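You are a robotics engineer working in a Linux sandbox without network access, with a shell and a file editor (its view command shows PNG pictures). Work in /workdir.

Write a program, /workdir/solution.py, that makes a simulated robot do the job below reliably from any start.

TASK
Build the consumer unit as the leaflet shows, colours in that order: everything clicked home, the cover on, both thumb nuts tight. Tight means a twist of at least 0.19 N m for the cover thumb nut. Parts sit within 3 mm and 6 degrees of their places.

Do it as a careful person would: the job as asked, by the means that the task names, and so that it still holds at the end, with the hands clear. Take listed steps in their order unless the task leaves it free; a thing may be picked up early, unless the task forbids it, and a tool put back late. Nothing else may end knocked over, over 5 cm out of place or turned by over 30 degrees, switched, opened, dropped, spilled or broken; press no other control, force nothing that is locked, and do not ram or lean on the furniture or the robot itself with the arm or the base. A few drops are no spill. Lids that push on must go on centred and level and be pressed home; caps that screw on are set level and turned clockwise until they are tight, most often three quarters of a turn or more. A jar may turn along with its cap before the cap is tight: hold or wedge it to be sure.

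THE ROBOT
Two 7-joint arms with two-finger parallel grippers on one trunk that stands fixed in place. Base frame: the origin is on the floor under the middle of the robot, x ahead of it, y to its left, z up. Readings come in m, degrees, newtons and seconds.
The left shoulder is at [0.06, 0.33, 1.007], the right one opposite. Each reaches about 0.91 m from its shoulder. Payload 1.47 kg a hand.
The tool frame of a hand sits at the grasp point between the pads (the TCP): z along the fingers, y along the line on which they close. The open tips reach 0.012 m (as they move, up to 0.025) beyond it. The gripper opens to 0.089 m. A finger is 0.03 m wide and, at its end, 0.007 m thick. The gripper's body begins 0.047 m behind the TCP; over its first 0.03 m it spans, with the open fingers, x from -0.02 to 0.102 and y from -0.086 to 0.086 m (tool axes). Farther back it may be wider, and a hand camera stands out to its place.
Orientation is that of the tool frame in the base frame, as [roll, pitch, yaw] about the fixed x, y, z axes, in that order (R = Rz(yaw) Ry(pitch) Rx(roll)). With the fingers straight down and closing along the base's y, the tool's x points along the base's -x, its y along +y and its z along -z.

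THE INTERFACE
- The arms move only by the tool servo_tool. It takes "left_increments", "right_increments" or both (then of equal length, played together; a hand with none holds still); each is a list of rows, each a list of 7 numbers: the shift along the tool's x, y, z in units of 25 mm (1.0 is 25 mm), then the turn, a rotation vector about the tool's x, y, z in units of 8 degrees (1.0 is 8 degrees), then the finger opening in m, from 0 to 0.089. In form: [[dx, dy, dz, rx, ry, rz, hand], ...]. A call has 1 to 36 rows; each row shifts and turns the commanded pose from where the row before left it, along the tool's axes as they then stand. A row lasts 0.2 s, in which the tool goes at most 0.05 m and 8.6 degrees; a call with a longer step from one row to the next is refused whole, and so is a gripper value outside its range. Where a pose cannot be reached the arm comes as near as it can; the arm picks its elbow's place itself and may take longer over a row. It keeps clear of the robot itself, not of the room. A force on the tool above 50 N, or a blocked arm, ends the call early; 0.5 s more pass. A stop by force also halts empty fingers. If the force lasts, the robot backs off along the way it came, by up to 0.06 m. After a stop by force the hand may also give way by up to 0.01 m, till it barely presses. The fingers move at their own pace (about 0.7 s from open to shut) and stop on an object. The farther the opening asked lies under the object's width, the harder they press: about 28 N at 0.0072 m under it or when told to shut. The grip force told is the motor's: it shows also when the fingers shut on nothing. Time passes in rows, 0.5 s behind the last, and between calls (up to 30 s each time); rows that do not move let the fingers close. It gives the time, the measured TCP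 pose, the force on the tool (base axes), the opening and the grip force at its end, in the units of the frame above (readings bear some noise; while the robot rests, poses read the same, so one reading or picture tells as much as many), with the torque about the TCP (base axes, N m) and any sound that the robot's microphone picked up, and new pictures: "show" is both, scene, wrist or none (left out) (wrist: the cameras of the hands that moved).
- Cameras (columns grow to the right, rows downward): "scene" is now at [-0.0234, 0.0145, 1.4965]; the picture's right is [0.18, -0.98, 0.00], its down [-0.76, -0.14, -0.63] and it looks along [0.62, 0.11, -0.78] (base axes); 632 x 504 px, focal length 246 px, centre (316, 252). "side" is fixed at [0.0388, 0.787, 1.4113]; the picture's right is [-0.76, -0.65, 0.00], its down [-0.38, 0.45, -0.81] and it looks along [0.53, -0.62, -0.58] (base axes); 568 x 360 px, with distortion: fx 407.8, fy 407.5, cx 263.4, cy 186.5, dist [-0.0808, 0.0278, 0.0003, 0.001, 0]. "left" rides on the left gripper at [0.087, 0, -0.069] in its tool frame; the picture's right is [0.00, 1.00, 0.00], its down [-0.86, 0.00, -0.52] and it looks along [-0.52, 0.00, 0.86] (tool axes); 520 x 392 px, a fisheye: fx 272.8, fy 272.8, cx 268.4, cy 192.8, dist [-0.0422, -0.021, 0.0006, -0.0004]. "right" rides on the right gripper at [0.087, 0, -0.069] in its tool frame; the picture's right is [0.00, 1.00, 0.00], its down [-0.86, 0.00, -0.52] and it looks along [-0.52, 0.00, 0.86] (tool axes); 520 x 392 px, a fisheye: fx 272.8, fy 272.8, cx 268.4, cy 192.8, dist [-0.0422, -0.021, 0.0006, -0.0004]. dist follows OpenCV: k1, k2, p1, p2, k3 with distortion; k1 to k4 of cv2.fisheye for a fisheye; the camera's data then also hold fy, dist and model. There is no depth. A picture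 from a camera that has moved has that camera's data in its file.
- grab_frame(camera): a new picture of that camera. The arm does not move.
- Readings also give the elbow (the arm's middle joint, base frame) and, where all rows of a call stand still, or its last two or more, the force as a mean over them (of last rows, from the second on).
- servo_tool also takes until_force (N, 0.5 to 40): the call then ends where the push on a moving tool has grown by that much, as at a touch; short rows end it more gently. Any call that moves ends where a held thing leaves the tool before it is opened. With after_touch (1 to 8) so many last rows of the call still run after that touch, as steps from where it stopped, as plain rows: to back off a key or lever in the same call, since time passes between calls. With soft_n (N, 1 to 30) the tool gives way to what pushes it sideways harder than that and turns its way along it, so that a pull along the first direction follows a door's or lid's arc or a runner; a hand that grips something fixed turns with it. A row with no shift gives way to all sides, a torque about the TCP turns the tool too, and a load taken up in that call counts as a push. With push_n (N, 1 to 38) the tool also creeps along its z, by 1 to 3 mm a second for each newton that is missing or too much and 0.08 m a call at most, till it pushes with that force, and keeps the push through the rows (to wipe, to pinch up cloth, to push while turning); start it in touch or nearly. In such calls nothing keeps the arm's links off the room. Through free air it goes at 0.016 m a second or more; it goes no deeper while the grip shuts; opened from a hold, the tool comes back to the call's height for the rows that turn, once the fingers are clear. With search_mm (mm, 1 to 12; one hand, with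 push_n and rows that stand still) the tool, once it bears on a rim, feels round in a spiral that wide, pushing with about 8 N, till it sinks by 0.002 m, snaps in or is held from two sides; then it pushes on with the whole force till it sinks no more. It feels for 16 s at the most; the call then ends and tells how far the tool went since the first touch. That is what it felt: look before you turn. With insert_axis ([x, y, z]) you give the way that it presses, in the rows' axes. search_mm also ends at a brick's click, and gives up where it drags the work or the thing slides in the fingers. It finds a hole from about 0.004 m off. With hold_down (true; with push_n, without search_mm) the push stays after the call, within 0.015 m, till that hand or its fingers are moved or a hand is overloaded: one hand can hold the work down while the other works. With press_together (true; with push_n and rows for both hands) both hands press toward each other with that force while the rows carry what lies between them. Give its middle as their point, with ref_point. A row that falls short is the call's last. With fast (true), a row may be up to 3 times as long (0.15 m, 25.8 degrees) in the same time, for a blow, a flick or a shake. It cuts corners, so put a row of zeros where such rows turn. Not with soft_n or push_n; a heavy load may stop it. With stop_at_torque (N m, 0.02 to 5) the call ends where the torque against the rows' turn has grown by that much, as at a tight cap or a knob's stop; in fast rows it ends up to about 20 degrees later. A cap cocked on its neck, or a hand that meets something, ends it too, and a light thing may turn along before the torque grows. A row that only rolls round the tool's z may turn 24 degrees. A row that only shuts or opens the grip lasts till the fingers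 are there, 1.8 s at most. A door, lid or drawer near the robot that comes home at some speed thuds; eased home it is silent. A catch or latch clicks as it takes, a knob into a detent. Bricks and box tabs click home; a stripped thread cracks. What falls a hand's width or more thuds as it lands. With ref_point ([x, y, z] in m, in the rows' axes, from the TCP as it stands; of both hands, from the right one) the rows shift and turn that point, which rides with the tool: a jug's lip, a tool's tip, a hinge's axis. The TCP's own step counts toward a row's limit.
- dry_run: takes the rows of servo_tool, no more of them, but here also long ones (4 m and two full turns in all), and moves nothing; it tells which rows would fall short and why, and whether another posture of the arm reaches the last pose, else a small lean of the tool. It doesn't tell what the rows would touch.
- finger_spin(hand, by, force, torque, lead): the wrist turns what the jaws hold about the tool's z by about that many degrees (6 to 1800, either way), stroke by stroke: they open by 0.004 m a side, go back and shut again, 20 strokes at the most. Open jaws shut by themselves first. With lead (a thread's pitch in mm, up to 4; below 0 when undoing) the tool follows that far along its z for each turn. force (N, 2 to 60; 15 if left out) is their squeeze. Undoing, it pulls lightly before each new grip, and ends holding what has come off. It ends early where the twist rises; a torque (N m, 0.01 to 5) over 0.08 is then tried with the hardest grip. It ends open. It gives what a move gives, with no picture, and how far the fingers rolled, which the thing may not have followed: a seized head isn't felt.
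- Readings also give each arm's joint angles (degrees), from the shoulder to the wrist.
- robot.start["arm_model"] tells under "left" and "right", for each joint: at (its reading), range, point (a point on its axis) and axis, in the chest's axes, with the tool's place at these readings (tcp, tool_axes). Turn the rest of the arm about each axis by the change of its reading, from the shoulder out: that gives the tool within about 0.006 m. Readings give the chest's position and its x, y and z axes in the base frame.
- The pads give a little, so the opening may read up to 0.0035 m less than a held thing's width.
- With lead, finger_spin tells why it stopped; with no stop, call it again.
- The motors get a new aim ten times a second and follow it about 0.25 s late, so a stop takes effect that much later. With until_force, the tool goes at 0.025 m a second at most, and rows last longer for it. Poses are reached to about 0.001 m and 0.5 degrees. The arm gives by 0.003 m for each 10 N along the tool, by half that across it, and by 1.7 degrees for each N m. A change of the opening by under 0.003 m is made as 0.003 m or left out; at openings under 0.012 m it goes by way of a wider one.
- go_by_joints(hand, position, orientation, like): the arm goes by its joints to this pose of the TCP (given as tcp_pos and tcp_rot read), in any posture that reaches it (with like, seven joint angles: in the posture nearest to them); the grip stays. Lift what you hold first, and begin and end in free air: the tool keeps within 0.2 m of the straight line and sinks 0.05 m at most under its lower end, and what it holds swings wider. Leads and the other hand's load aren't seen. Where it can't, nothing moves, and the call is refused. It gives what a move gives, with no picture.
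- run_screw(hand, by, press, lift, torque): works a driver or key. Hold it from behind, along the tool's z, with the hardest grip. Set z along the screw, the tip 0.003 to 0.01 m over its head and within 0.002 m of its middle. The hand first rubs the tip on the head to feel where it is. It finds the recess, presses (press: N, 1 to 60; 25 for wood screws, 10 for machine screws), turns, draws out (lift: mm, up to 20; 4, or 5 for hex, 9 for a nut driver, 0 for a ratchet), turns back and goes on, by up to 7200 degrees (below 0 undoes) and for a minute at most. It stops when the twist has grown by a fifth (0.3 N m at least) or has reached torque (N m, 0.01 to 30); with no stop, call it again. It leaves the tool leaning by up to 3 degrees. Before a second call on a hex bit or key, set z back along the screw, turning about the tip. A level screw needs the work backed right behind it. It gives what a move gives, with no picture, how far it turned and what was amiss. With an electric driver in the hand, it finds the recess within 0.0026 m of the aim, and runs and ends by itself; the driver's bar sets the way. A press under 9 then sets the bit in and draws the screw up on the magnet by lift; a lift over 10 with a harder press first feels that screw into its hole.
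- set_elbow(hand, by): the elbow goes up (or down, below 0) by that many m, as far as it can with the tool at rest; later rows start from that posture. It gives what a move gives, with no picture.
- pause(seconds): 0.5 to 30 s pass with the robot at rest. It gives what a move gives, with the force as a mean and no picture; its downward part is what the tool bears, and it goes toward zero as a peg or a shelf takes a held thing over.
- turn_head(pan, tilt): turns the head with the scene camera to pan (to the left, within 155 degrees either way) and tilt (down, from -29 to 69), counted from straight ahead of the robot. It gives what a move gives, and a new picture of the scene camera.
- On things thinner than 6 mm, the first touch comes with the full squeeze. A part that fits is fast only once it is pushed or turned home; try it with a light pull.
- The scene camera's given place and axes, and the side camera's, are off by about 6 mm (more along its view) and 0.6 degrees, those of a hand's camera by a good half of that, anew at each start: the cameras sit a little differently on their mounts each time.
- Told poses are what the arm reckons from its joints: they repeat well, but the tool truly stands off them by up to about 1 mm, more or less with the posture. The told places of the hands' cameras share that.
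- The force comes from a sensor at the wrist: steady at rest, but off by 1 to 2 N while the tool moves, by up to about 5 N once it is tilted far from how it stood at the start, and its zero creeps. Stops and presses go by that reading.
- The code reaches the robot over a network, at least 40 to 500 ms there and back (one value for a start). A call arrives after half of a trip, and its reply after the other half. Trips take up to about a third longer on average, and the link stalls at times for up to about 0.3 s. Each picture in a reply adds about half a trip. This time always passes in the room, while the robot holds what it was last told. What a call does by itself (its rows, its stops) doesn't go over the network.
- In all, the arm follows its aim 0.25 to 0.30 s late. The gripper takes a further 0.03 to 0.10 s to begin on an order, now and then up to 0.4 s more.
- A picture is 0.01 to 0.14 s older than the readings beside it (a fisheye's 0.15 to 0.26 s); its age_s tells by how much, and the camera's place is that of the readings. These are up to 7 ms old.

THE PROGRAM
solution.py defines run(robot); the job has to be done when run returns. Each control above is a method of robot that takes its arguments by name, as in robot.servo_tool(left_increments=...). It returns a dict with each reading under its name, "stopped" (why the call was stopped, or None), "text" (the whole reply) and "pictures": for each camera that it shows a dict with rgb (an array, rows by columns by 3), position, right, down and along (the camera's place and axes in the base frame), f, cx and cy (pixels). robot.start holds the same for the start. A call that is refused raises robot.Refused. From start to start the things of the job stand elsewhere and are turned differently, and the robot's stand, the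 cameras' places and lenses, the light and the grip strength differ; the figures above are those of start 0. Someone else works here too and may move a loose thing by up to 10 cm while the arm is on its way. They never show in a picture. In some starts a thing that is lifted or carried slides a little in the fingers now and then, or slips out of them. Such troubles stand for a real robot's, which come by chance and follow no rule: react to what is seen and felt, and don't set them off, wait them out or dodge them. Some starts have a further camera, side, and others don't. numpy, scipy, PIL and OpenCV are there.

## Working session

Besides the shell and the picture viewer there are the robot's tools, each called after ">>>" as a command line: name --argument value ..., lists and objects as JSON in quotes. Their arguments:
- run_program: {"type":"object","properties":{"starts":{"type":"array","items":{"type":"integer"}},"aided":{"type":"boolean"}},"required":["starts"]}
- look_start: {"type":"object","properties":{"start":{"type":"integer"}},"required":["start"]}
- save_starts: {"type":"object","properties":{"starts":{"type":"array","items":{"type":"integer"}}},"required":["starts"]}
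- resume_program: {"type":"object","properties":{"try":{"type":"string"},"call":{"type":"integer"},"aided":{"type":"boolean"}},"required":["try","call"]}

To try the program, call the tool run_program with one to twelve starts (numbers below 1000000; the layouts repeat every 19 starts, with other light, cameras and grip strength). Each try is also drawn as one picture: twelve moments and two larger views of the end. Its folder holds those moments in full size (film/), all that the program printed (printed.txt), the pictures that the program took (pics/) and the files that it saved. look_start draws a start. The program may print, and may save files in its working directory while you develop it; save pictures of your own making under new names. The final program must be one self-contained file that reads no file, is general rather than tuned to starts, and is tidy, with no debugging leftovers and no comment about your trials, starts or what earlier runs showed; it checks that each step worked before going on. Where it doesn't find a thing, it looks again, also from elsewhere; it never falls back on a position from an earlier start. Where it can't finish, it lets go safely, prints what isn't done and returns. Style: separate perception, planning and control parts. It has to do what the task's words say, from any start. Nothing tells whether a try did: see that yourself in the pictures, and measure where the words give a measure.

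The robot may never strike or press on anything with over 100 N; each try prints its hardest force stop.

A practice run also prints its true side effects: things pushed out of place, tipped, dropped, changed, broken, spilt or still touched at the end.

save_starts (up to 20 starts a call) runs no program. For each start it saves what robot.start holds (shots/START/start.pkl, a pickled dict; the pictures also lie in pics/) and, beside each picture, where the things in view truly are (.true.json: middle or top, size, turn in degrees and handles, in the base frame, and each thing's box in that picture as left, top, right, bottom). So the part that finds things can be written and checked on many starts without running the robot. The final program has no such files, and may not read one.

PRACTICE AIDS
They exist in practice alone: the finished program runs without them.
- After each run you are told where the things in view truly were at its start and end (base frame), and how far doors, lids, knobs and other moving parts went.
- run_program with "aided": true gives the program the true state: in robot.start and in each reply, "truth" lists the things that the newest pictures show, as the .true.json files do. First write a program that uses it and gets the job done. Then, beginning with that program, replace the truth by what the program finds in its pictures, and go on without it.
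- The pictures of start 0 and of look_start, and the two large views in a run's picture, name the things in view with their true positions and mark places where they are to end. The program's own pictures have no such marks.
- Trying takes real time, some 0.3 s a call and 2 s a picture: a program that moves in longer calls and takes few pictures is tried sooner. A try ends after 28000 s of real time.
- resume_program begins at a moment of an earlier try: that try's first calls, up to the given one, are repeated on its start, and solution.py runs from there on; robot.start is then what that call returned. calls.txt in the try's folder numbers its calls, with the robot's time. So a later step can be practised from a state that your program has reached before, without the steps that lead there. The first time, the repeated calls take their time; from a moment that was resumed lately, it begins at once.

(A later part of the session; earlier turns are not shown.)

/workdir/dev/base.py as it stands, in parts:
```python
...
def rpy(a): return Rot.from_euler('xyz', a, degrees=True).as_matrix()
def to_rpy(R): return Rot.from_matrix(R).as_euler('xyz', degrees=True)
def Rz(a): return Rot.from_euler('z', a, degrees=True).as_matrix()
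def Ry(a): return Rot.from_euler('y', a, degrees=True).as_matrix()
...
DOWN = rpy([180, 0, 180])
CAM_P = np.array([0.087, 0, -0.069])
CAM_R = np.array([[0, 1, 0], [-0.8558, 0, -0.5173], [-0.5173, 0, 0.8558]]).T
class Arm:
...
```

View /workdir/v/a.png

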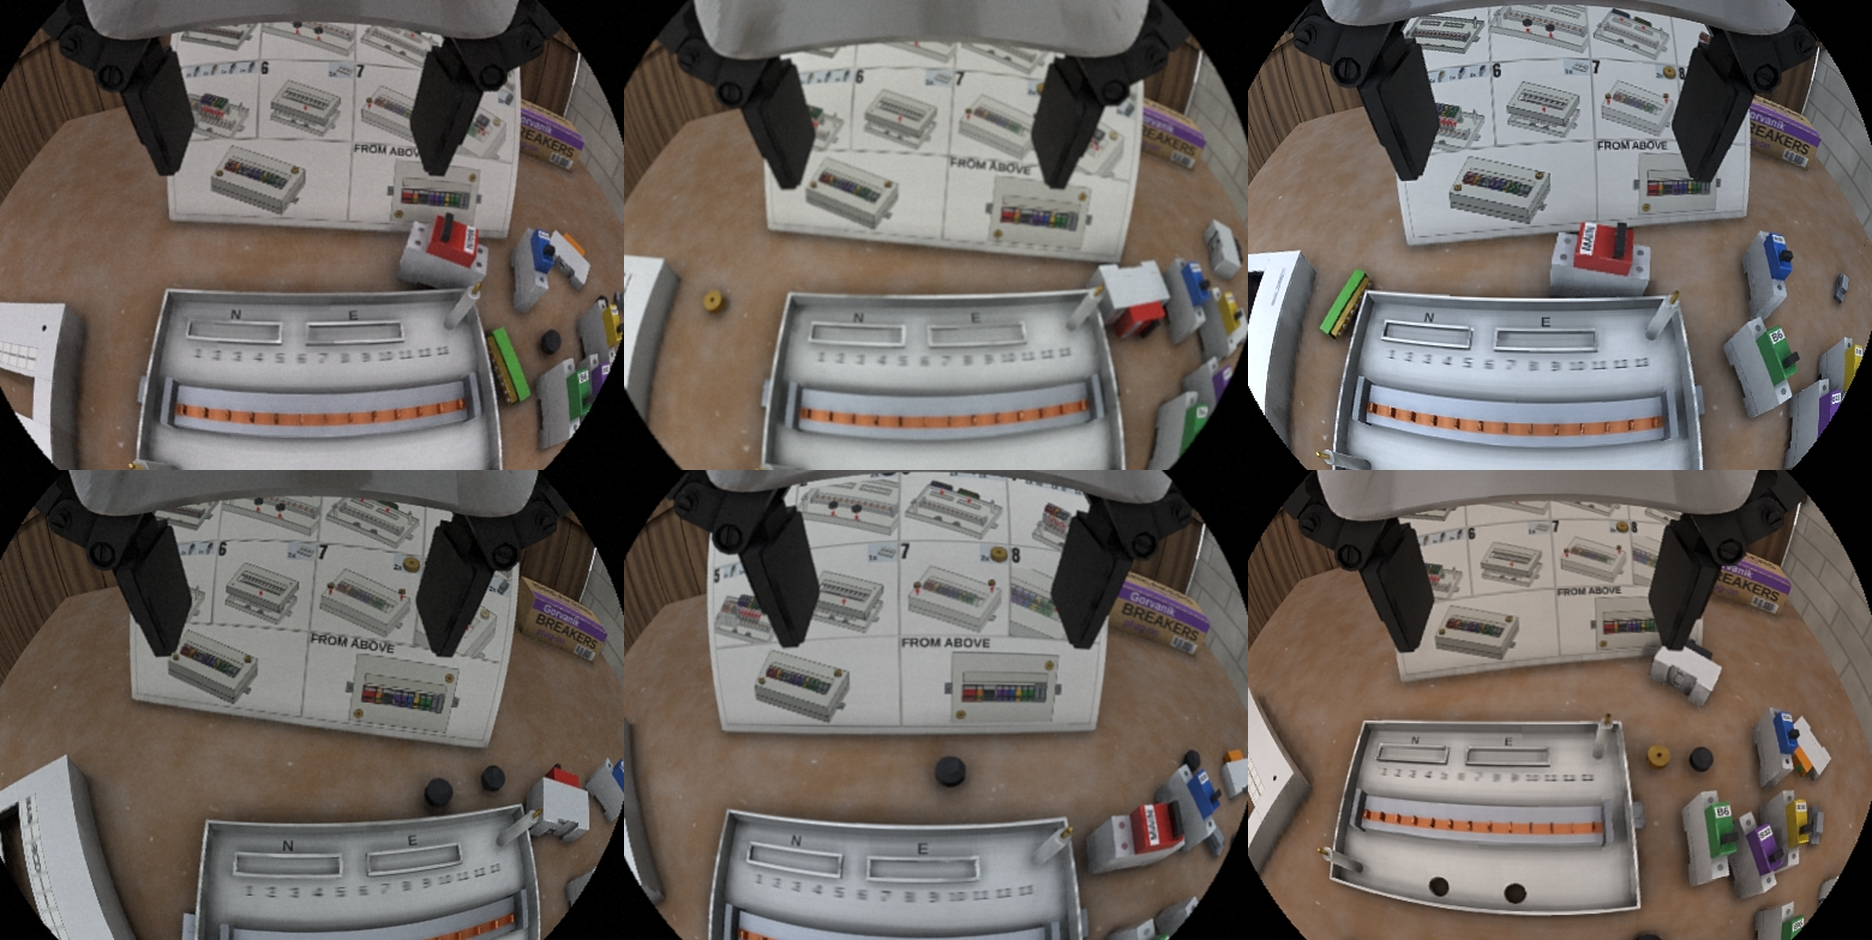

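```bash
cd /workdir; cat > dev/kin.py <<'EOF'

class Chain:
    def __init__(s, model, chest):
        s.q0 = np.radians(model['at']); s.lim = np.radians(model['range'])
        s.pt = np.array(model['point']) + chest
        s.ax = np.array(model['axis'], float); s.ax /= np.linalg.norm(s.ax, axis=1)[:, None]
        s.p0 = np.array(model['tcp']) + chest
        u, _, vt = np.linalg.svd(np.array(model['tool_axes']).T); s.R0 = u @ vt
        s.K = np.array([[[0, -a[2], a[1]], [a[2], 0, -a[0]], [-a[1], a[0], 0]] for a in s.ax])
    def fk(s, q):
        q = np.atleast_2d(q); n = len(q)
        R = np.tile(np.eye(3), (n, 1, 1)); t = np.zeros((n, 3)); P = []; A = []
        for i in range(7):
            P.append(R @ s.pt[i] + t); A.append(R @ s.ax[i])
            d = (q[:, i] - s.q0[i])[:, None, None]
            Ri = np.eye(3) + np.sin(d) * s.K[i] + (1 - np.cos(d)) * (s.K[i] @ s.K[i])
            R = R @ Ri; t = P[-1] - R @ s.pt[i]
        return R @ s.p0 + t, R @ s.R0, np.stack(P, 1), np.stack(A, 1)
    def ik(s, p, R, q, iters=60):
        q = np.array(np.broadcast_to(q, (len(p), 7)))
        for it in range(iters):
            pp, RR, P, A = s.fk(q)
            e = np.concatenate([p - pp, 0.2 * Rot.from_matrix(R @ RR.transpose(0, 2, 1)).as_rotvec()], 1)
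            J = np.concatenate([np.cross(A, pp[:, None] - P), 0.2 * A], 2).transpose(0, 2, 1)
            H = J @ J.transpose(0, 2, 1) + 3e-4 * np.eye(6)
            dq = (J.transpose(0, 2, 1) @ np.linalg.solve(H, e[..., None]))[..., 0]
            dq *= np.minimum(1, 0.4 / (np.abs(dq).max(1, keepdims=True) + 1e-9))
            q = np.clip(q + dq, s.lim[:, 0] + 0.03, s.lim[:, 1] - 0.03)
        return q, np.linalg.norm(e, axis=1)
EOF
cat dev/base.py dev/kin.py > /tmp/t.py; cat >> /tmp/t.py <<'EOF'
d=pickle.load(open('shots/0/start.pkl','rb'))
np.set_printoptions(precision=4,suppress=True)
for side in ['left','right']:
    c=Chain(d['arm_model'][side],np.array(d['chest position']))
    p,R,P,A=c.fk(np.zeros(7)); print(side,p,R,P,A)
c=Chain(d['arm_model']['left'],np.array(d['chest position']))
p,R,P,A=c.fk(np.radians([21.9, 31.8, -2.4, 87.6, 1.3, 59.9, -160.7])); print(p,to_rpy(R[0]))
for z in [0.75,0.8,0.85,0.9,0.95,1.0,1.05]:
    xs=np.arange(0.6,0.9,0.002)
    ps=np.stack([xs,np.full_like(xs,0.33),np.full_like(xs,z)],1)
    q,e=c.ik(ps,np.tile(rpy([180,0,0]),(len(xs),1,1)),np.radians([0,30,0,80,0,60,0]),200)
    k=np.where(e<0.0005)[0].max(); print(z,xs[k]-0.06,np.degrees(q[k]))
for s in range(19):
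    d=pickle.load(open(f'shots/{s}/start.pkl','rb')); print(s,d['left_joint angles'],d['right_joint angles'],d['chest position'],d['arm_model']['left']['point'][0],list(d['pictures']),d['pictures']['left']['f'],d['pictures']['left']['rgb'].shape)
EOF
python3 /tmp/t.py
```

```text
left [[-0.0409  0.33    1.8893]] [[[-1.     -0.0001 -0.0001]
  [ 0.0001 -1.      0.    ]
  [-0.0001  0.      1.    ]]] [[[ 0.0601  0.3301  1.007 ]
  [ 0.0601  0.3301  1.007 ]
  [ 0.06    0.3301  1.3   ]
  [ 0.1126  0.33    1.3   ]
  [ 0.035   0.3301  1.6425]
  [ 0.035   0.3301  1.6425]
  [-0.0409  0.3301  1.7395]]] [[[ 0.      0.     -1.    ]
  [-0.      1.      0.    ]
  [ 0.0001 -0.     -1.    ]
  [-0.0001  1.      0.    ]
  [ 0.0001  0.     -1.    ]
  [ 0.      1.      0.    ]
  [ 0.0001 -0.     -1.    ]]]
right [[-0.0411 -0.3298  1.8894]] [[[-1.      0.     -0.0001]
  [-0.     -1.      0.0001]
  [-0.0001  0.0001  1.    ]]] [[[ 0.0601 -0.3299  1.007 ]
  [ 0.0601 -0.3299  1.007 ]
  [ 0.0601 -0.3299  1.3   ]
  [ 0.1125 -0.3299  1.3   ]
  [ 0.0349 -0.3298  1.6426]
  [ 0.0349 -0.3298  1.6426]
  [-0.041  -0.3299  1.7396]]] [[[ 0.      0.      1.    ]
  [-0.0001  1.      0.    ]
  [-0.0001  0.      1.    ]
  [-0.      1.     -0.0001]
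  [-0.0001  0.0001  1.    ]
  [ 0.      1.     -0.0001]
  [-0.0001  0.0001  1.    ]]]
[[0.6377 0.1202 0.8821]] [-179.8804    0.7378 -179.9144]
0.75 0.7240000000000002 [ 0.003  77.5902  0.005  28.7415 -0.0064 73.6738  0.0013]
0.8 0.7240000000000002 [ 0.0021 76.3332  0.0101 22.9116 -0.0115 80.7178  0.0024]
0.85 0.7180000000000002 [ 0.0028 69.0686  0.0058 28.1074 -0.007  82.8296  0.0018]
0.9 0.7100000000000002 [ 0.0018 67.4098  0.0114 22.9115 -0.0121 89.6399  0.003 ]
0.95 0.6960000000000002 [ 0.0027 60.3581  0.0063 27.4642 -0.0071 92.1833  0.0022]
1.0 0.6780000000000002 [ 0.0026 54.8364  0.0063 28.9845 -0.0067 96.1847  0.0024]
1.05 0.6560000000000001 [  0.0026  50.7643   0.0067  27.5842  -0.0069 101.6571   0.0028]
0 [52.0, -19.2, -14.3, 114.0, -4.7, 84.7, -140.9] [80.8, -31.8, -47.5, 121.7, -23.1, 81.8, -138.5] [0.0001, 0.0001, 1.007] [0.06, 0.33, 0.0] ['scene', 'right', 'left', 'side'] 272.8 (392, 520, 3)
1 [28.8, -2.6, 3.1, 109.8, 0.1, 72.8, -148.3] [86.3, -49.4, -54.1, 126.0, -37.8, 88.8, -134.2] [-0.0001, -0.0001, 1.0071] [0.06, 0.33, 0.0] ['scene', 'right', 'left', 'side'] 272.8 (392, 520, 3)
2 [38.3, -19.2, -14.9, 119.6, -5.0, 79.0, -154.9] [83.1, -21.0, -50.2, 119.0, -16.5, 75.3, -140.9] [-0.0, 0.0001, 1.007] [0.06, 0.33, 0.0] ['scene', 'right', 'left', 'side'] 272.8 (392, 520, 3)
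3 [39.7, -14.0, -13.6, 114.0, -3.3, 79.6, -152.9] [86.3, -21.8, -51.7, 115.8, -17.4, 78.5, -139.7] [0.0001, 0.0, 1.0071] [0.06, 0.33, 0.0] ['scene', 'right', 'left', 'side'] 272.8 (392, 520, 3)
4 [36.6, -10.6, 2.8, 112.1, 0.6, 78.4, -140.8] [75.2, -42.2, -40.2, 119.0, -25.9, 95.0, -139.4] [-0.0, -0.0, 1.0071] [0.06, 0.33, 0.0] ['scene', 'right', 'left', 'side'] 272.8 (392, 520, 3)
5 [39.1, -16.5, -14.2, 115.8, -4.0, 80.2, -153.8] [80.3, -30.9, -47.9, 123.2, -22.8, 79.5, -138.8] [0.0002, 0.0001, 1.007] [0.06, 0.33, 0.0] ['scene', 'right', 'left', 'side'] 272.8 (392, 520, 3)
6 [84.0, -34.3, -50.5, 124.7, -26.4, 80.0, -136.2] [52.7, -9.4, -23.1, 115.7, -3.9, 73.1, -149.0] [-0.0002, -0.0001, 1.007] [0.06, 0.33, 0.0] ['scene', 'right', 'left', 'side'] 272.8 (392, 520, 3)
7 [37.2, -10.8, 1.7, 105.2, 0.3, 85.5, -141.2] [75.2, -41.1, -42.5, 124.0, -26.4, 88.9, -138.8] [-0.0002, 0.0002, 1.007] [0.06, 0.33, 0.0] ['scene', 'right', 'left', 'side'] 272.8 (392, 520, 3)
8 [52.1, -19.1, -14.3, 112.3, -4.7, 86.2, -141.2] [80.7, -32.5, -47.9, 123.2, -23.8, 80.7, -138.2] [0.0002, -0.0, 1.0069] [0.06, 0.33, 0.0] ['scene', 'right', 'left', 'side'] 272.8 (392, 520, 3)
9 [39.8, -14.6, -14.1, 118.7, -3.6, 75.5, -153.0] [84.1, -25.4, -49.4, 116.2, -19.4, 81.6, -139.4] [-0.0, 0.0001, 1.0069] [0.06, 0.33, 0.0] ['scene', 'right', 'left', 'side'] 272.8 (392, 520, 3)
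10 [38.7, -16.3, -2.4, 114.7, -0.7, 81.6, -143.5] [-65.3, -39.5, 51.1, 127.1, 30.1, 81.6, 153.7] [0.0001, 0.0002, 1.007] [0.06, 0.33, 0.0] ['scene', 'right', 'left', 'side'] 272.8 (392, 520, 3)
11 [38.8, -16.5, -2.4, 115.9, -0.7, 80.6, -143.5] [73.6, -49.6, -38.7, 122.9, -28.7, 98.3, -138.2] [-0.0002, 0.0001, 1.007] [0.06, 0.33, 0.0] ['scene', 'right', 'left', 'side'] 272.8 (392, 520, 3)
12 [46.7, -13.1, -7.7, 107.6, -1.7, 85.4, -140.7] [75.0, -49.4, -38.2, 120.1, -28.5, 100.8, -138.0] [-0.0001, -0.0, 1.0071] [0.06, 0.33, 0.0] ['scene', 'right', 'left', 'side'] 272.8 (392, 520, 3)
13 [37.1, -22.9, -15.7, 122.6, -6.2, 79.5, -156.2] [81.9, -26.1, -49.3, 121.3, -19.9, 77.1, -139.6] [0.0001, -0.0, 1.0069] [0.06, 0.33, 0.0] ['scene', 'right', 'left', 'side'] 272.8 (392, 520, 3)
14 [70.2, -26.2, -39.6, 118.1, -16.4, 83.0, -144.3] [26.5, -4.1, 4.2, 111.4, 0.3, 72.7, -149.4] [0.0001, -0.0001, 1.0069] [0.06, 0.33, 0.0] ['scene', 'right', 'left', 'side'] 272.8 (392, 520, 3)
15 [27.1, -7.2, 1.5, 112.5, 0.2, 74.7, -151.4] [82.9, -26.9, -47.6, 114.0, -19.6, 85.1, -139.7] [0.0002, 0.0002, 1.0069] [0.06, 0.33, 0.0] ['scene', 'right', 'left', 'side'] 272.8 (392, 520, 3)
16 [39.2, -16.0, -14.4, 118.3, -4.1, 77.3, -153.7] [83.3, -19.4, -50.9, 120.2, -15.6, 72.8, -141.3] [0.0, -0.0, 1.007] [0.06, 0.33, 0.0] ['scene', 'right', 'left', 'side'] 272.8 (392, 520, 3)
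17 [61.3, -25.8, -22.9, 119.5, -9.9, 84.5, -138.6] [78.4, -34.7, -45.1, 121.4, -23.9, 85.2, -138.9] [0.0, 0.0001, 1.0073] [0.06, 0.33, 0.0] ['scene', 'right', 'left', 'side'] 272.8 (392, 520, 3)
18 [-62.4, -24.4, 46.5, 115.3, 17.7, 82.4, 159.0] [47.3, -17.9, -10.1, 118.8, -3.2, 78.9, -141.7] [0.0001, 0.0, 1.007] [0.06, 0.33, 0.0] ['scene', 'right', 'left', 'side'] 272.8 (392, 520, 3)
```

```bash
cd /workdir; cat >> dev/kin.py <<'EOF'

class Bot:
    def __init__(s, robot, model=None):
        s.robot = robot; s.last = robot.start; s.shots = []
        model = model or robot.start['arm_model']
        s.chain = {h: Chain(model[h], np.array([0, 0, 1.007])) for h in ('left', 'right')}
        s.grip = {h: s.last[h + '_finger_gap'] for h in ('left', 'right')}
    def pose(s, h): return np.array(s.last[h + '_tcp_pos']), rpy(s.last[h + '_tcp_rot'])
    def q(s, h): return np.radians(s.last[h + '_joint angles'])
    def solve(s, h, p, R):
        c = s.chain[h]; sg = -1 if h == 'left' else 1
        az = np.degrees(np.arctan2(p[1] - c.pt[0][1], p[0] - c.pt[0][0]))
        seeds = np.radians([[sg * (az + b * 0.5), 30, -sg * b, 80, 0, 60, j7] for b in (0, -30, 30) for j7 in (-120, 0, 120)])
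        q, e = c.ik(np.tile(p, (len(seeds), 1)), np.tile(R, (len(seeds), 1, 1)), seeds)
        d = np.degrees(q)
        cost = e * 1e4 + (np.abs(d[:, 2]) + np.abs(d[:, 4])) / 100 + np.maximum(np.abs(d[:, 6]) - 150, 0) / 10
        k = cost.argmin()
        return q[k], e[k]
    def go(s, h, p, R):
        q, e = s.solve(h, np.array(p, float), R)
        if e > 0.001: print('unreachable', h, p, e); return None
        try:
            s.last = s.robot.go_by_joints(hand=h, position=[float(v) for v in p], orientation=[float(v) for v in to_rpy(R)], like=[float(v) for v in np.degrees(q)])
        except s.robot.Refused as ex:
            print('refused', ex); return None
        p1, R1 = s.pose(h)
        print('go', h, s.last['clock'], np.round((p1 - p) * 1000, 1), round(np.degrees(Rot.from_matrix(R1.T @ R).magnitude()), 2), np.round(np.degrees(q)), s.last[h + '_joint angles'], s.last['stopped'])
        return s.last
    def servo(s, h, rows, **kw):
        s.last = s.robot.servo_tool(**{h + '_increments': rows}, **kw); return s.last
    def move(s, h, p, R=None, grip=None, step=0.04, turn=8.0, **kw):
        p0, R0 = s.pose(h)
        if R is None: R = R0
        if grip is not None: s.grip[h] = grip
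        rows = Arm.rows(None, p0, R0, np.array(p, float), R, min(0.089, s.grip[h]), step, turn)
        for i in range(0, len(rows), 36):
            r = s.servo(h, rows[i:i + 36], **kw)
            if r['stopped']: break
        return r
    def hand(s, h, g):
        s.grip[h] = g
        return s.servo(h, [[0, 0, 0, 0, 0, 0, g]])
    def snap(s, h, tag=''):
        s.last = r = s.robot.grab_frame(camera=h); d = dict(r['pictures'][h]); d['tcp'] = s.pose(h) if h in s.chain else None
        d['hand'] = h; d['tag'] = tag; d['gap'] = r.get(h + '_finger_gap'); d['truth'] = r.get('truth')
        s.shots.append(d); return d
    def view(s, h, target, dist, yaw, tilt=0.0, tag=''):
        R = Rz(yaw) @ Ry(tilt) @ DOWN
        p = np.array(target) - dist * (R @ CAM_R[:, 2]) - R @ CAM_P
        if s.go(h, p, R) is None: return None
        s.last = s.robot.pause(seconds=0.5)
        return s.snap(h, tag)
    def say(s, h, tag):
        r = s.last
        extra = [l for l in r['text'].split('\n') if l and not l.startswith(('clock', 'left_', 'right_', 'chest', 'head pan', 'left joints', 'right joints'))]
        print(tag, 't', r['clock'], r[h + '_tcp_pos'], r[h + '_tcp_rot'], 'F', r[h + '_ft_force'], 'T', r[h + '_torque'], 'gap', r[h + '_finger_gap'], r[h + '_finger_force'], r['stopped'], extra)
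    def save(s): pickle.dump(s.shots, open('shots.pkl', 'wb'))
EOF
cat > dev/e3.py <<'EOF'
def run(robot):
    b = Bot(robot)
    b.go('right', [0.40, -0.40, 1.0], Rz(-60) @ DOWN)
    h = 'left'
    for tg, dist, yaw, tilt in [([0.69, 0.12, 0.74], 0.30, 0, 0), ([0.69, 0.12, 0.74], 0.30, -45, 0), ([0.69, 0.12, 0.74], 0.30, -90, 0), ([0.69, 0.12, 0.74], 0.30, -135, 10), ([0.67, 0.12, 0.74], 0.28, 180, 25),
                                ([0.69, 0.12, 0.74], 0.28, 90, 0), ([0.69, 0.12, 0.74], 0.28, 45, 0),
                                ([0.72, 0.19, 0.75], 0.19, 10, 0), ([0.72, 0.05, 0.75], 0.19, 10, 0), ([0.65, 0.05, 0.75], 0.19, 10, -10), ([0.65, 0.19, 0.75], 0.19, 10, -10),
                                ([0.69, 0.22, 0.75], 0.19, -80, 0), ([0.69, 0.03, 0.75], 0.19, -80, 0),
                                ([0.558, 0.076, 0.747], 0.15, -80, 10), ([0.558, 0.076, 0.747], 0.15, 10, 0), ([0.524, 0.243, 0.747], 0.15, -66, 10), ([0.502, 0.157, 0.751], 0.14, -66, 20), ([0.458, 0.388, 0.747], 0.14, -66, 10),
                                ([0.676, 0.468, 0.78], 0.26, -16, -15), ([0.676, 0.468, 0.78], 0.24, -106, -15), ([0.676, 0.468, 0.78], 0.26, 74, 10)]:
        b.view(h, tg, dist, yaw, tilt)
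    b.go('left', [0.40, 0.40, 1.0], Rz(-60) @ DOWN)
    h = 'right'
    for tg, dist, yaw, tilt in [([0.66, -0.22, 0.74], 0.33, -30, 0), ([0.66, -0.22, 0.74], 0.33, -90, 0), ([0.64, -0.22, 0.74], 0.33, 180, 15), ([0.66, -0.22, 0.74], 0.33, 90, 0), ([0.66, -0.22, 0.74], 0.33, 45, 0),
                                ([0.598, -0.272, 0.76], 0.17, -12, 0), ([0.598, -0.272, 0.76], 0.17, 78, 10), ([0.598, -0.272, 0.76], 0.17, -102, 10),([0.598, -0.272, 0.76], 0.17, 168, 10),
                                ([0.746, -0.321, 0.75], 0.17, 12, -10), ([0.746, -0.321, 0.75], 0.17, 102, 10), ([0.856, -0.231, 0.758], 0.18, 20, 20),
                                ([0.649, -0.352, 0.75], 0.14, 27, 10), ([0.649, -0.352, 0.75], 0.14, 117, 10),
                                ([0.535, -0.146, 0.78], 0.18, 90, 15), ([0.535, -0.146, 0.78], 0.18, 0, 0), ([0.598, -0.038, 0.78], 0.18, -100, 15)]:
        b.view(h, tg, dist, yaw, tilt)
    b.save()
EOF
cat dev/base.py dev/kin.py dev/e3.py > solution.py
```

```text
(no output)
```

>>> run_program --starts '[0]'

```text
start 0: the program crashed; ended at 6 s after 4 calls; force stops 0; side effects: none; picture: runs/005_start0/film.png
truly, at the start (base frame, m): consumer unit cover middle [0.676, 0.468, 0.761], turned -16.0 degrees; main switch module middle [0.856, -0.231, 0.758], turned 140.0 degrees; surge module middle [0.746, -0.321, 0.749], turned -78.0 degrees; earth leakage module middle [0.598, -0.272, 0.758], turned -102.0 degrees; purple breaker middle [0.654, -0.14, 0.778], turned -91.0 degrees; purple breaker middle [0.598, -0.038, 0.778], turned -103.0 degrees; blue breaker middle [0.769, -0.136, 0.778], turned -99.0 degrees; yellow breaker middle [0.705, -0.194, 0.778], turned -99.0 degrees; green breaker middle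 [0.585, -0.102, 0.778], turned -95.0 degrees; green breaker middle [0.535, -0.146, 0.778], turned -89.0 degrees; neutral bar middle [0.558, 0.076, 0.747], turned -169.0 degrees; earth bar middle [0.524, 0.243, 0.747], turned -156.0 degrees; cable grommet middle [0.51, -0.212, 0.751], turned -174.0 degrees; cable grommet middle [0.502, 0.157, 0.751], turned 69.0 degrees; blanking plate middle [0.649, -0.352, 0.75], turned 117.0 degrees; cover thumb nut middle [0.458, 0.388, 0.747], turned 21.0 degrees
truly, at the end (base frame, m): consumer unit cover middle [0.676, 0.468, 0.761], turned -16.0 degrees; main switch module middle [0.856, -0.231, 0.758], turned 140.0 degrees; surge module middle [0.746, -0.321, 0.749], turned -78.0 degrees; earth leakage module middle [0.598, -0.272, 0.758], turned -102.0 degrees; purple breaker middle [0.654, -0.14, 0.778], turned -91.0 degrees; purple breaker middle [0.598, -0.038, 0.778], turned -103.0 degrees; blue breaker middle [0.769, -0.136, 0.778], turned -99.0 degrees; yellow breaker middle [0.705, -0.194, 0.778], turned -99.0 degrees; green breaker middle [0.585, -0.102, 0.778], turned -95.0 degrees; green breaker middle [0.535, -0.146, 0.778], turned -89.0 degrees; neutral bar middle [0.558, 0.076, 0.747], turned -169.0 degrees; earth bar middle [0.524, 0.243, 0.747], turned -156.0 degrees; cable grommet middle [0.51, -0.212, 0.751], turned -174.0 degrees; cable grommet middle [0.502, 0.157, 0.751], turned 69.0 degrees; blanking plate middle [0.649, -0.352, 0.75], turned 117.0 degrees; cover thumb nut middle [0.458, 0.388, 0.747], turned 21.0 degrees
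go right 2.7 [-0.4  0.4 -0.2] 0.17 [ -13.  -25.    1.  136.    0.   69. -132.] [-12.2, -25.1, 0.5, 135.7, 0.3, 69.5, -131.9] None
go left 4.7 [ 0.3  0.7 -0.9] 0.33 [  -1.   30.   28.   87.  -15.   67. -151.] [-1.3, 29.9, 28.0, 86.6, -14.5, 67.4, -150.9] None
Traceback (most recent call last):
  File "solution.py", line 148, in run
    b.view(h, tg, dist, yaw, tilt)
    ~~~~~~^^^^^^^^^^^^^^^^^^^^^^^^
  File "solution.py", line 132, in view
    return s.snap(h, tag)
           ~~~~~~^^^^^^^^
  File "solution.py", line 124, in snap
    s.last = r = s.robot.grab_frame(camera=h); d = dict(r['pictures'][h]); d['tcp'] = s.pose(h) if h in s.chain else None
                                                                                      ~~~~~~^^^
  File "solution.py", line 88, in pose
    def pose(s, h): return np.array(s.last[h + '_tcp_pos']), rpy(s.last[h + '_tcp_rot'])
                                    ~~~~~~^^^^^^^^^^^^^^^^
KeyError: 'left_tcp_pos'
```

```bash
cd /workdir; sed -i "s/s.last = r = s.robot.grab_frame(camera=h)/r = s.robot.grab_frame(camera=h)/; s/d\['gap'\] = r.get/d['gap'] = s.last.get/" dev/kin.py; cat dev/base.py dev/kin.py dev/e3.py > solution.py
```

```text
(no output)
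```

>>> run_program --starts '[0]'

```text
start 0: the program ran to its end; ended at 160 s after 113 calls; force stops 0; side effects: none; picture: runs/006_start0/film.png
truly, at the start (base frame, m): consumer unit cover middle [0.676, 0.468, 0.761], turned -16.0 degrees; main switch module middle [0.856, -0.231, 0.758], turned 140.0 degrees; surge module middle [0.746, -0.321, 0.749], turned -78.0 degrees; earth leakage module middle [0.598, -0.272, 0.758], turned -102.0 degrees; purple breaker middle [0.654, -0.14, 0.778], turned -91.0 degrees; purple breaker middle [0.598, -0.038, 0.778], turned -103.0 degrees; blue breaker middle [0.769, -0.136, 0.778], turned -99.0 degrees; yellow breaker middle [0.705, -0.194, 0.778], turned -99.0 degrees; green breaker middle [0.585, -0.102, 0.778], turned -95.0 degrees; green breaker middle [0.535, -0.146, 0.778], turned -89.0 degrees; neutral bar middle [0.558, 0.076, 0.747], turned -169.0 degrees; earth bar middle [0.524, 0.243, 0.747], turned -156.0 degrees; cable grommet middle [0.51, -0.212, 0.751], turned -174.0 degrees; cable grommet middle [0.502, 0.157, 0.751], turned 69.0 degrees; blanking plate middle [0.649, -0.352, 0.75], turned 117.0 degrees; cover thumb nut middle [0.458, 0.388, 0.747], turned 21.0 degrees
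truly, at the end (base frame, m): consumer unit cover middle [0.676, 0.468, 0.761], turned -16.0 degrees; main switch module middle [0.856, -0.231, 0.758], turned 140.0 degrees; surge module middle [0.746, -0.321, 0.749], turned -78.0 degrees; earth leakage module middle [0.598, -0.272, 0.758], turned -102.0 degrees; purple breaker middle [0.654, -0.14, 0.778], turned -91.0 degrees; purple breaker middle [0.598, -0.038, 0.778], turned -103.0 degrees; blue breaker middle [0.769, -0.136, 0.778], turned -99.0 degrees; yellow breaker middle [0.705, -0.194, 0.778], turned -99.0 degrees; green breaker middle [0.585, -0.102, 0.778], turned -95.0 degrees; green breaker middle [0.535, -0.146, 0.778], turned -89.0 degrees; neutral bar middle [0.558, 0.076, 0.747], turned -169.0 degrees; earth bar middle [0.524, 0.243, 0.747], turned -156.0 degrees; cable grommet middle [0.51, -0.212, 0.751], turned -174.0 degrees; cable grommet middle [0.502, 0.157, 0.751], turned 69.0 degrees; blanking plate middle [0.649, -0.352, 0.75], turned 117.0 degrees; cover thumb nut middle [0.458, 0.388, 0.747], turned 21.0 degrees
2 [-19.  12.  -0. 115.  13.  42. 136.] [-18.6, 11.8, -0.7, 114.8, 12.9, 41.9, 136.1] None
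go left 77.5 [ 0.4 -0.6  0.4] 0.28 [-26.  63.  12.  30.   1.  96.  55.] [-25.5, 63.2, 11.3, 30.1, 2.3, 95.9, 54.3] None
go left 83.7 [-0.2 -0.3 -0.2] 0.34 [ -14.   36.    0.   70.    9.   79. -122.] [-13.7, 36.2, -0.7, 70.3, 9.1, 78.4, -122.4] None
go left 90.2 [-0.4  0.2  0.5] 0.22 [-13. -25.   1. 136.   0.  69. 108.] [-14.4, -25.3, 2.3, 135.8, 1.1, 69.3, 107.3] None
go right 91.8 [-0.1  1.3 -0.7] 0.46 [  14.   16.    3.   99.   -1.   65. -133.] [12.3, 16.1, 4.4, 98.8, -1.5, 65.6, -132.9] None
go right 94.9 [ 0.4 -0.3 -0. ] 0.1 [ 23.  33.  -8.  73.   5.  74. -75.] [23.8, 33.5, -8.6, 73.3, 4.8, 73.6, -74.8] None
go right 98.6 [ 0.3 -0.5 -0. ] 0.22 [14. 18. -3. 99. -3. 49. 13.] [13.7, 17.5, -3.0, 99.1, -2.7, 48.6, 12.7] None
go right 102.2 [ 0.2 -0.8 -0.3] 0.25 [-1. 26.  5. 84. -2. 70. 94.] [-0.9, 26.4, 4.4, 83.9, -2.2, 69.9, 94.0] None
go right 105.0 [-0.2 -0.2  0.3] 0.17 [  9.  15.  -4. 101.   1.  65. 140.] [6.3, 14.5, -1.1, 100.9, 0.4, 64.6, 140.2] None
go right 112.7 [ 0.2 -0.2 -0.4] 0.22 [ -19.   25.   27.  110.  -15.   49. -152.] [-20.4, 25.3, 29.3, 109.9, -16.4, 48.9, -150.6] None
go right 120.0 [0.4 0.  0.2] 0.24 [ 12.  26.  -2. 105. -11.  54. 119.] [14.0, 25.9, -3.9, 104.4, -9.2, 54.1, 118.2] None
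go right 125.9 [-0.1  0.4  0.2] 0.29 [  5.  21.  -3. 114.  16.  44. -87.] [2.5, 20.8, -0.5, 113.6, 14.0, 44.2, -85.8] None
go right 130.1 [0.1 0.1 0. ] 0.14 [  7.  16.  -0. 123.  -6.  32.  24.] [8.7, 16.0, -1.4, 123.0, -5.6, 31.8, 23.8] None
go right 134.6 [ 0.6 -0.   0. ] 0.16 [ 19.  44. -26.  84.  27.  48. 153.] [18.8, 44.3, -25.4, 83.6, 26.6, 47.7, 152.9] None
go right 137.8 [-0.3 -0.5 -0.2] 0.22 [  5.  51.  -1.  66. -11.  63.  88.] [5.9, 50.7, -2.0, 66.1, -9.3, 62.1, 86.9] None
unreachable right [ 0.87793382 -0.22301674  0.84000633] 0.1343201501543314
go right 141.3 [-0.4 -0.   0.1] 0.2 [  6.  45.  -8.  78.   1.  65. 153.] [6.3, 45.3, -8.4, 78.5, 1.8, 65.5, 152.1] None
go right 144.9 [-0.1  0.1 -0. ] 0.2 [ 15.  31. -14. 106.  -3.  39.  69.] [15.0, 31.2, -13.9, 106.5, -3.6, 39.0, 69.1] None
go right 148.0 [-0.4 -0.   0.3] 0.27 [ 31.  20.  -3. 108. -14.  60. 126.] [31.6, 20.2, -3.9, 108.0, -14.0, 59.6, 125.7] None
go right 155.4 [-0.3  0.  -0.1] 0.22 [  -7.   15.   30.  118.  -10.   49. -151.] [-7.0, 15.5, 30.0, 117.6, -10.3, 49.4, -151.2] None
go right 159.1 [ 0.6  0.1 -0.3] 0.22 [ 11.  27.  14. 103.   9.  43. -63.] [9.8, 26.9, 16.0, 102.7, 7.4, 43.3, -61.3] None
```

```bash
cd /workdir; cat > dev/sheet.py <<'EOF'
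import sys,pickle,cv2,numpy as np
# sheet.py pkl out scale cols idx... (idx may be i@x0,y0,x1,y1)
S=pickle.load(open(sys.argv[1],'rb')); sc=float(sys.argv[3]); cols=int(sys.argv[4])
ims=[]
for a in sys.argv[5:]:
    i,*c=a.split('@'); im=S[int(i)]['rgb'][:,:,::-1]
    if c:
        x0,y0,x1,y1=map(int,c[0].split(',')); im=im[y0:y1,x0:x1]
    im=cv2.resize(im,None,fx=sc,fy=sc,interpolation=cv2.INTER_CUBIC).copy()
    cv2.putText(im,i+' '+str(S[int(i)].get('tag','')),(5,18),0,0.55,(0,255,255),2); ims.append(im)
H=max(i.shape[0] for i in ims);W=max(i.shape[1] for i in ims)
m=np.zeros((H*((len(ims)+cols-1)//cols),W*min(cols,len(ims)),3),np.uint8)
for j,i in enumerate(ims): m[(j//cols)*H:(j//cols)*H+i.shape[0],(j%cols)*W:(j%cols)*W+i.shape[1]]=i
cv2.imwrite(sys.argv[2],m); print(len(S))
EOF
grep -n unreach runs/006_start0/printed.txt; python3 dev/sheet.py runs/006_start0/shots.pkl v/a.png 0.9 4 0 1 2 3 4 5 6 7 8 9 10 11
```

```text
35:unreachable right [ 0.87793382 -0.22301674  0.84000633] 0.1343201501543314
37
```

View /workdir/v/a.png

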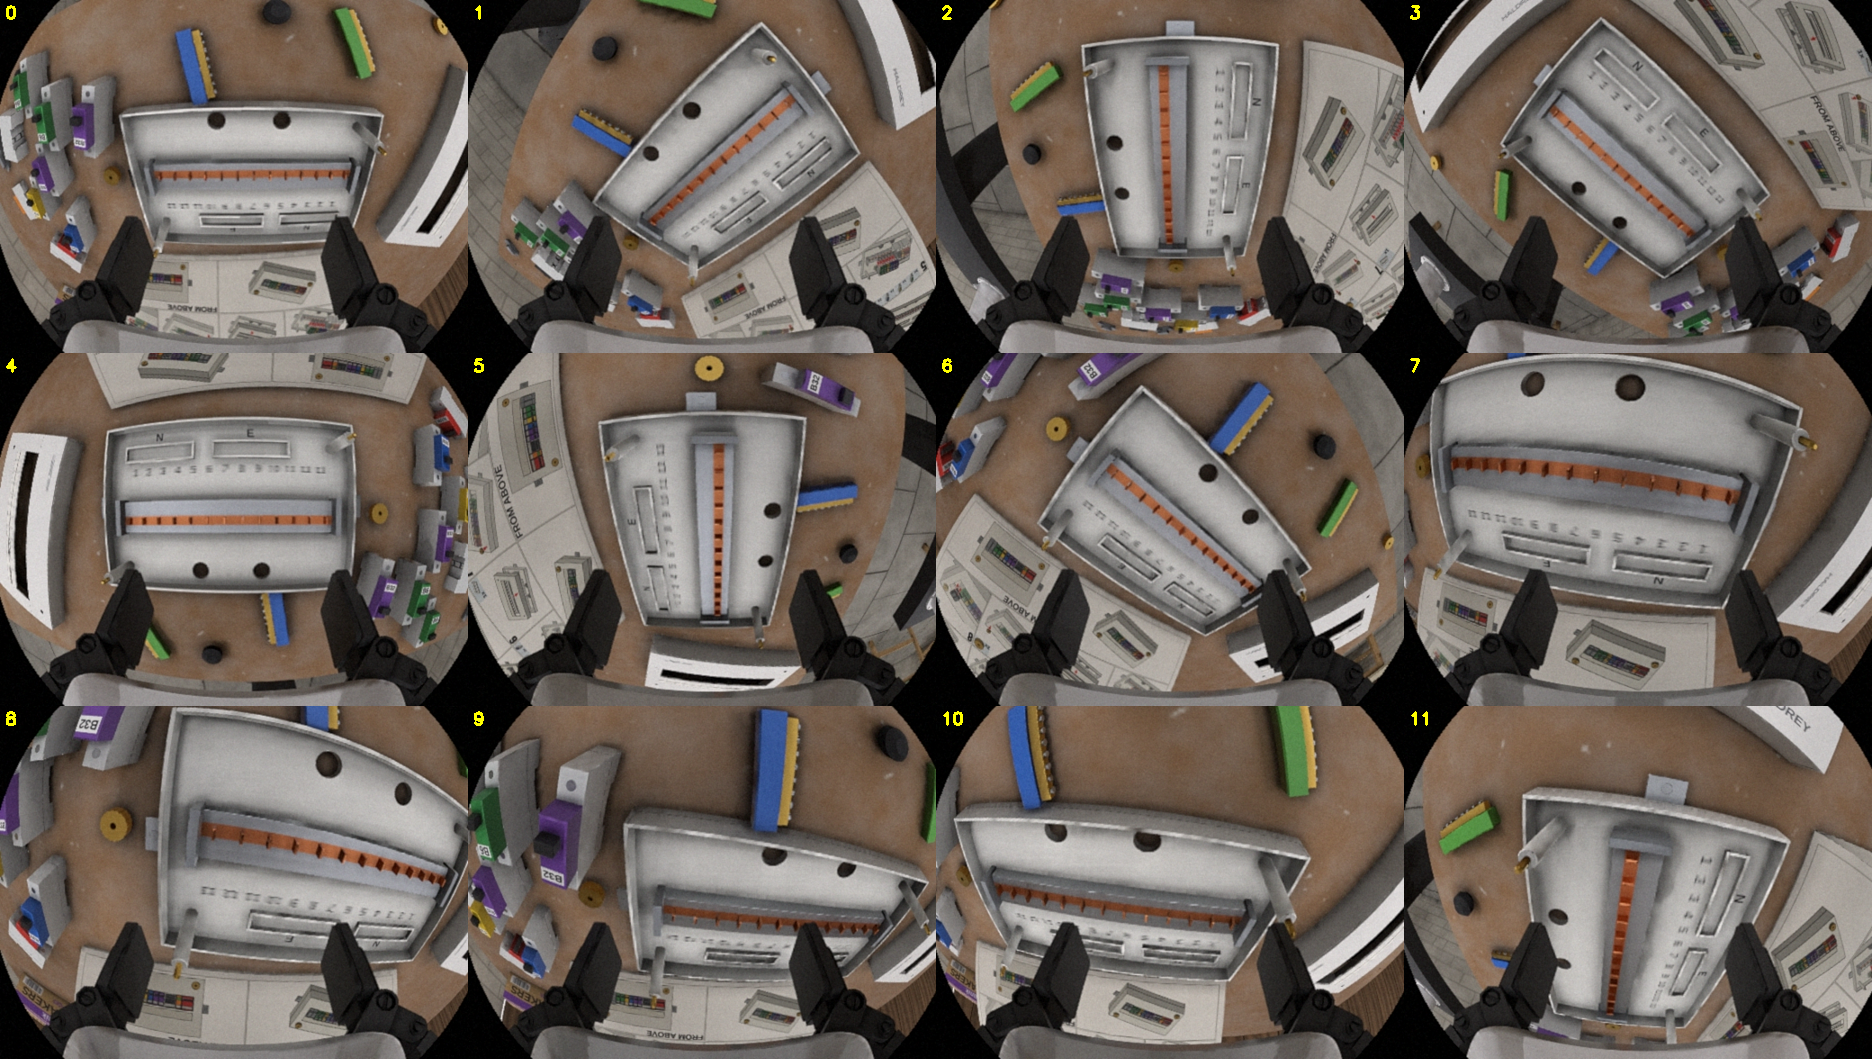

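```bash
cd /workdir; python3 dev/sheet.py runs/006_start0/shots.pkl v/a.png 1.7 4 13@130,70,400,290 14@130,70,400,290 15@130,70,400,290 16@130,70,400,290 17@130,70,400,290 26@130,70,400,290 27@130,70,400,290 28@130,70,400,290 29@130,70,400,290 30@130,70,400,290 31@130,70,400,290 32@130,70,400,290 33@130,70,400,290 34@130,70,400,290 35@130,70,400,290 36@130,70,400,290
```

```text
37
```

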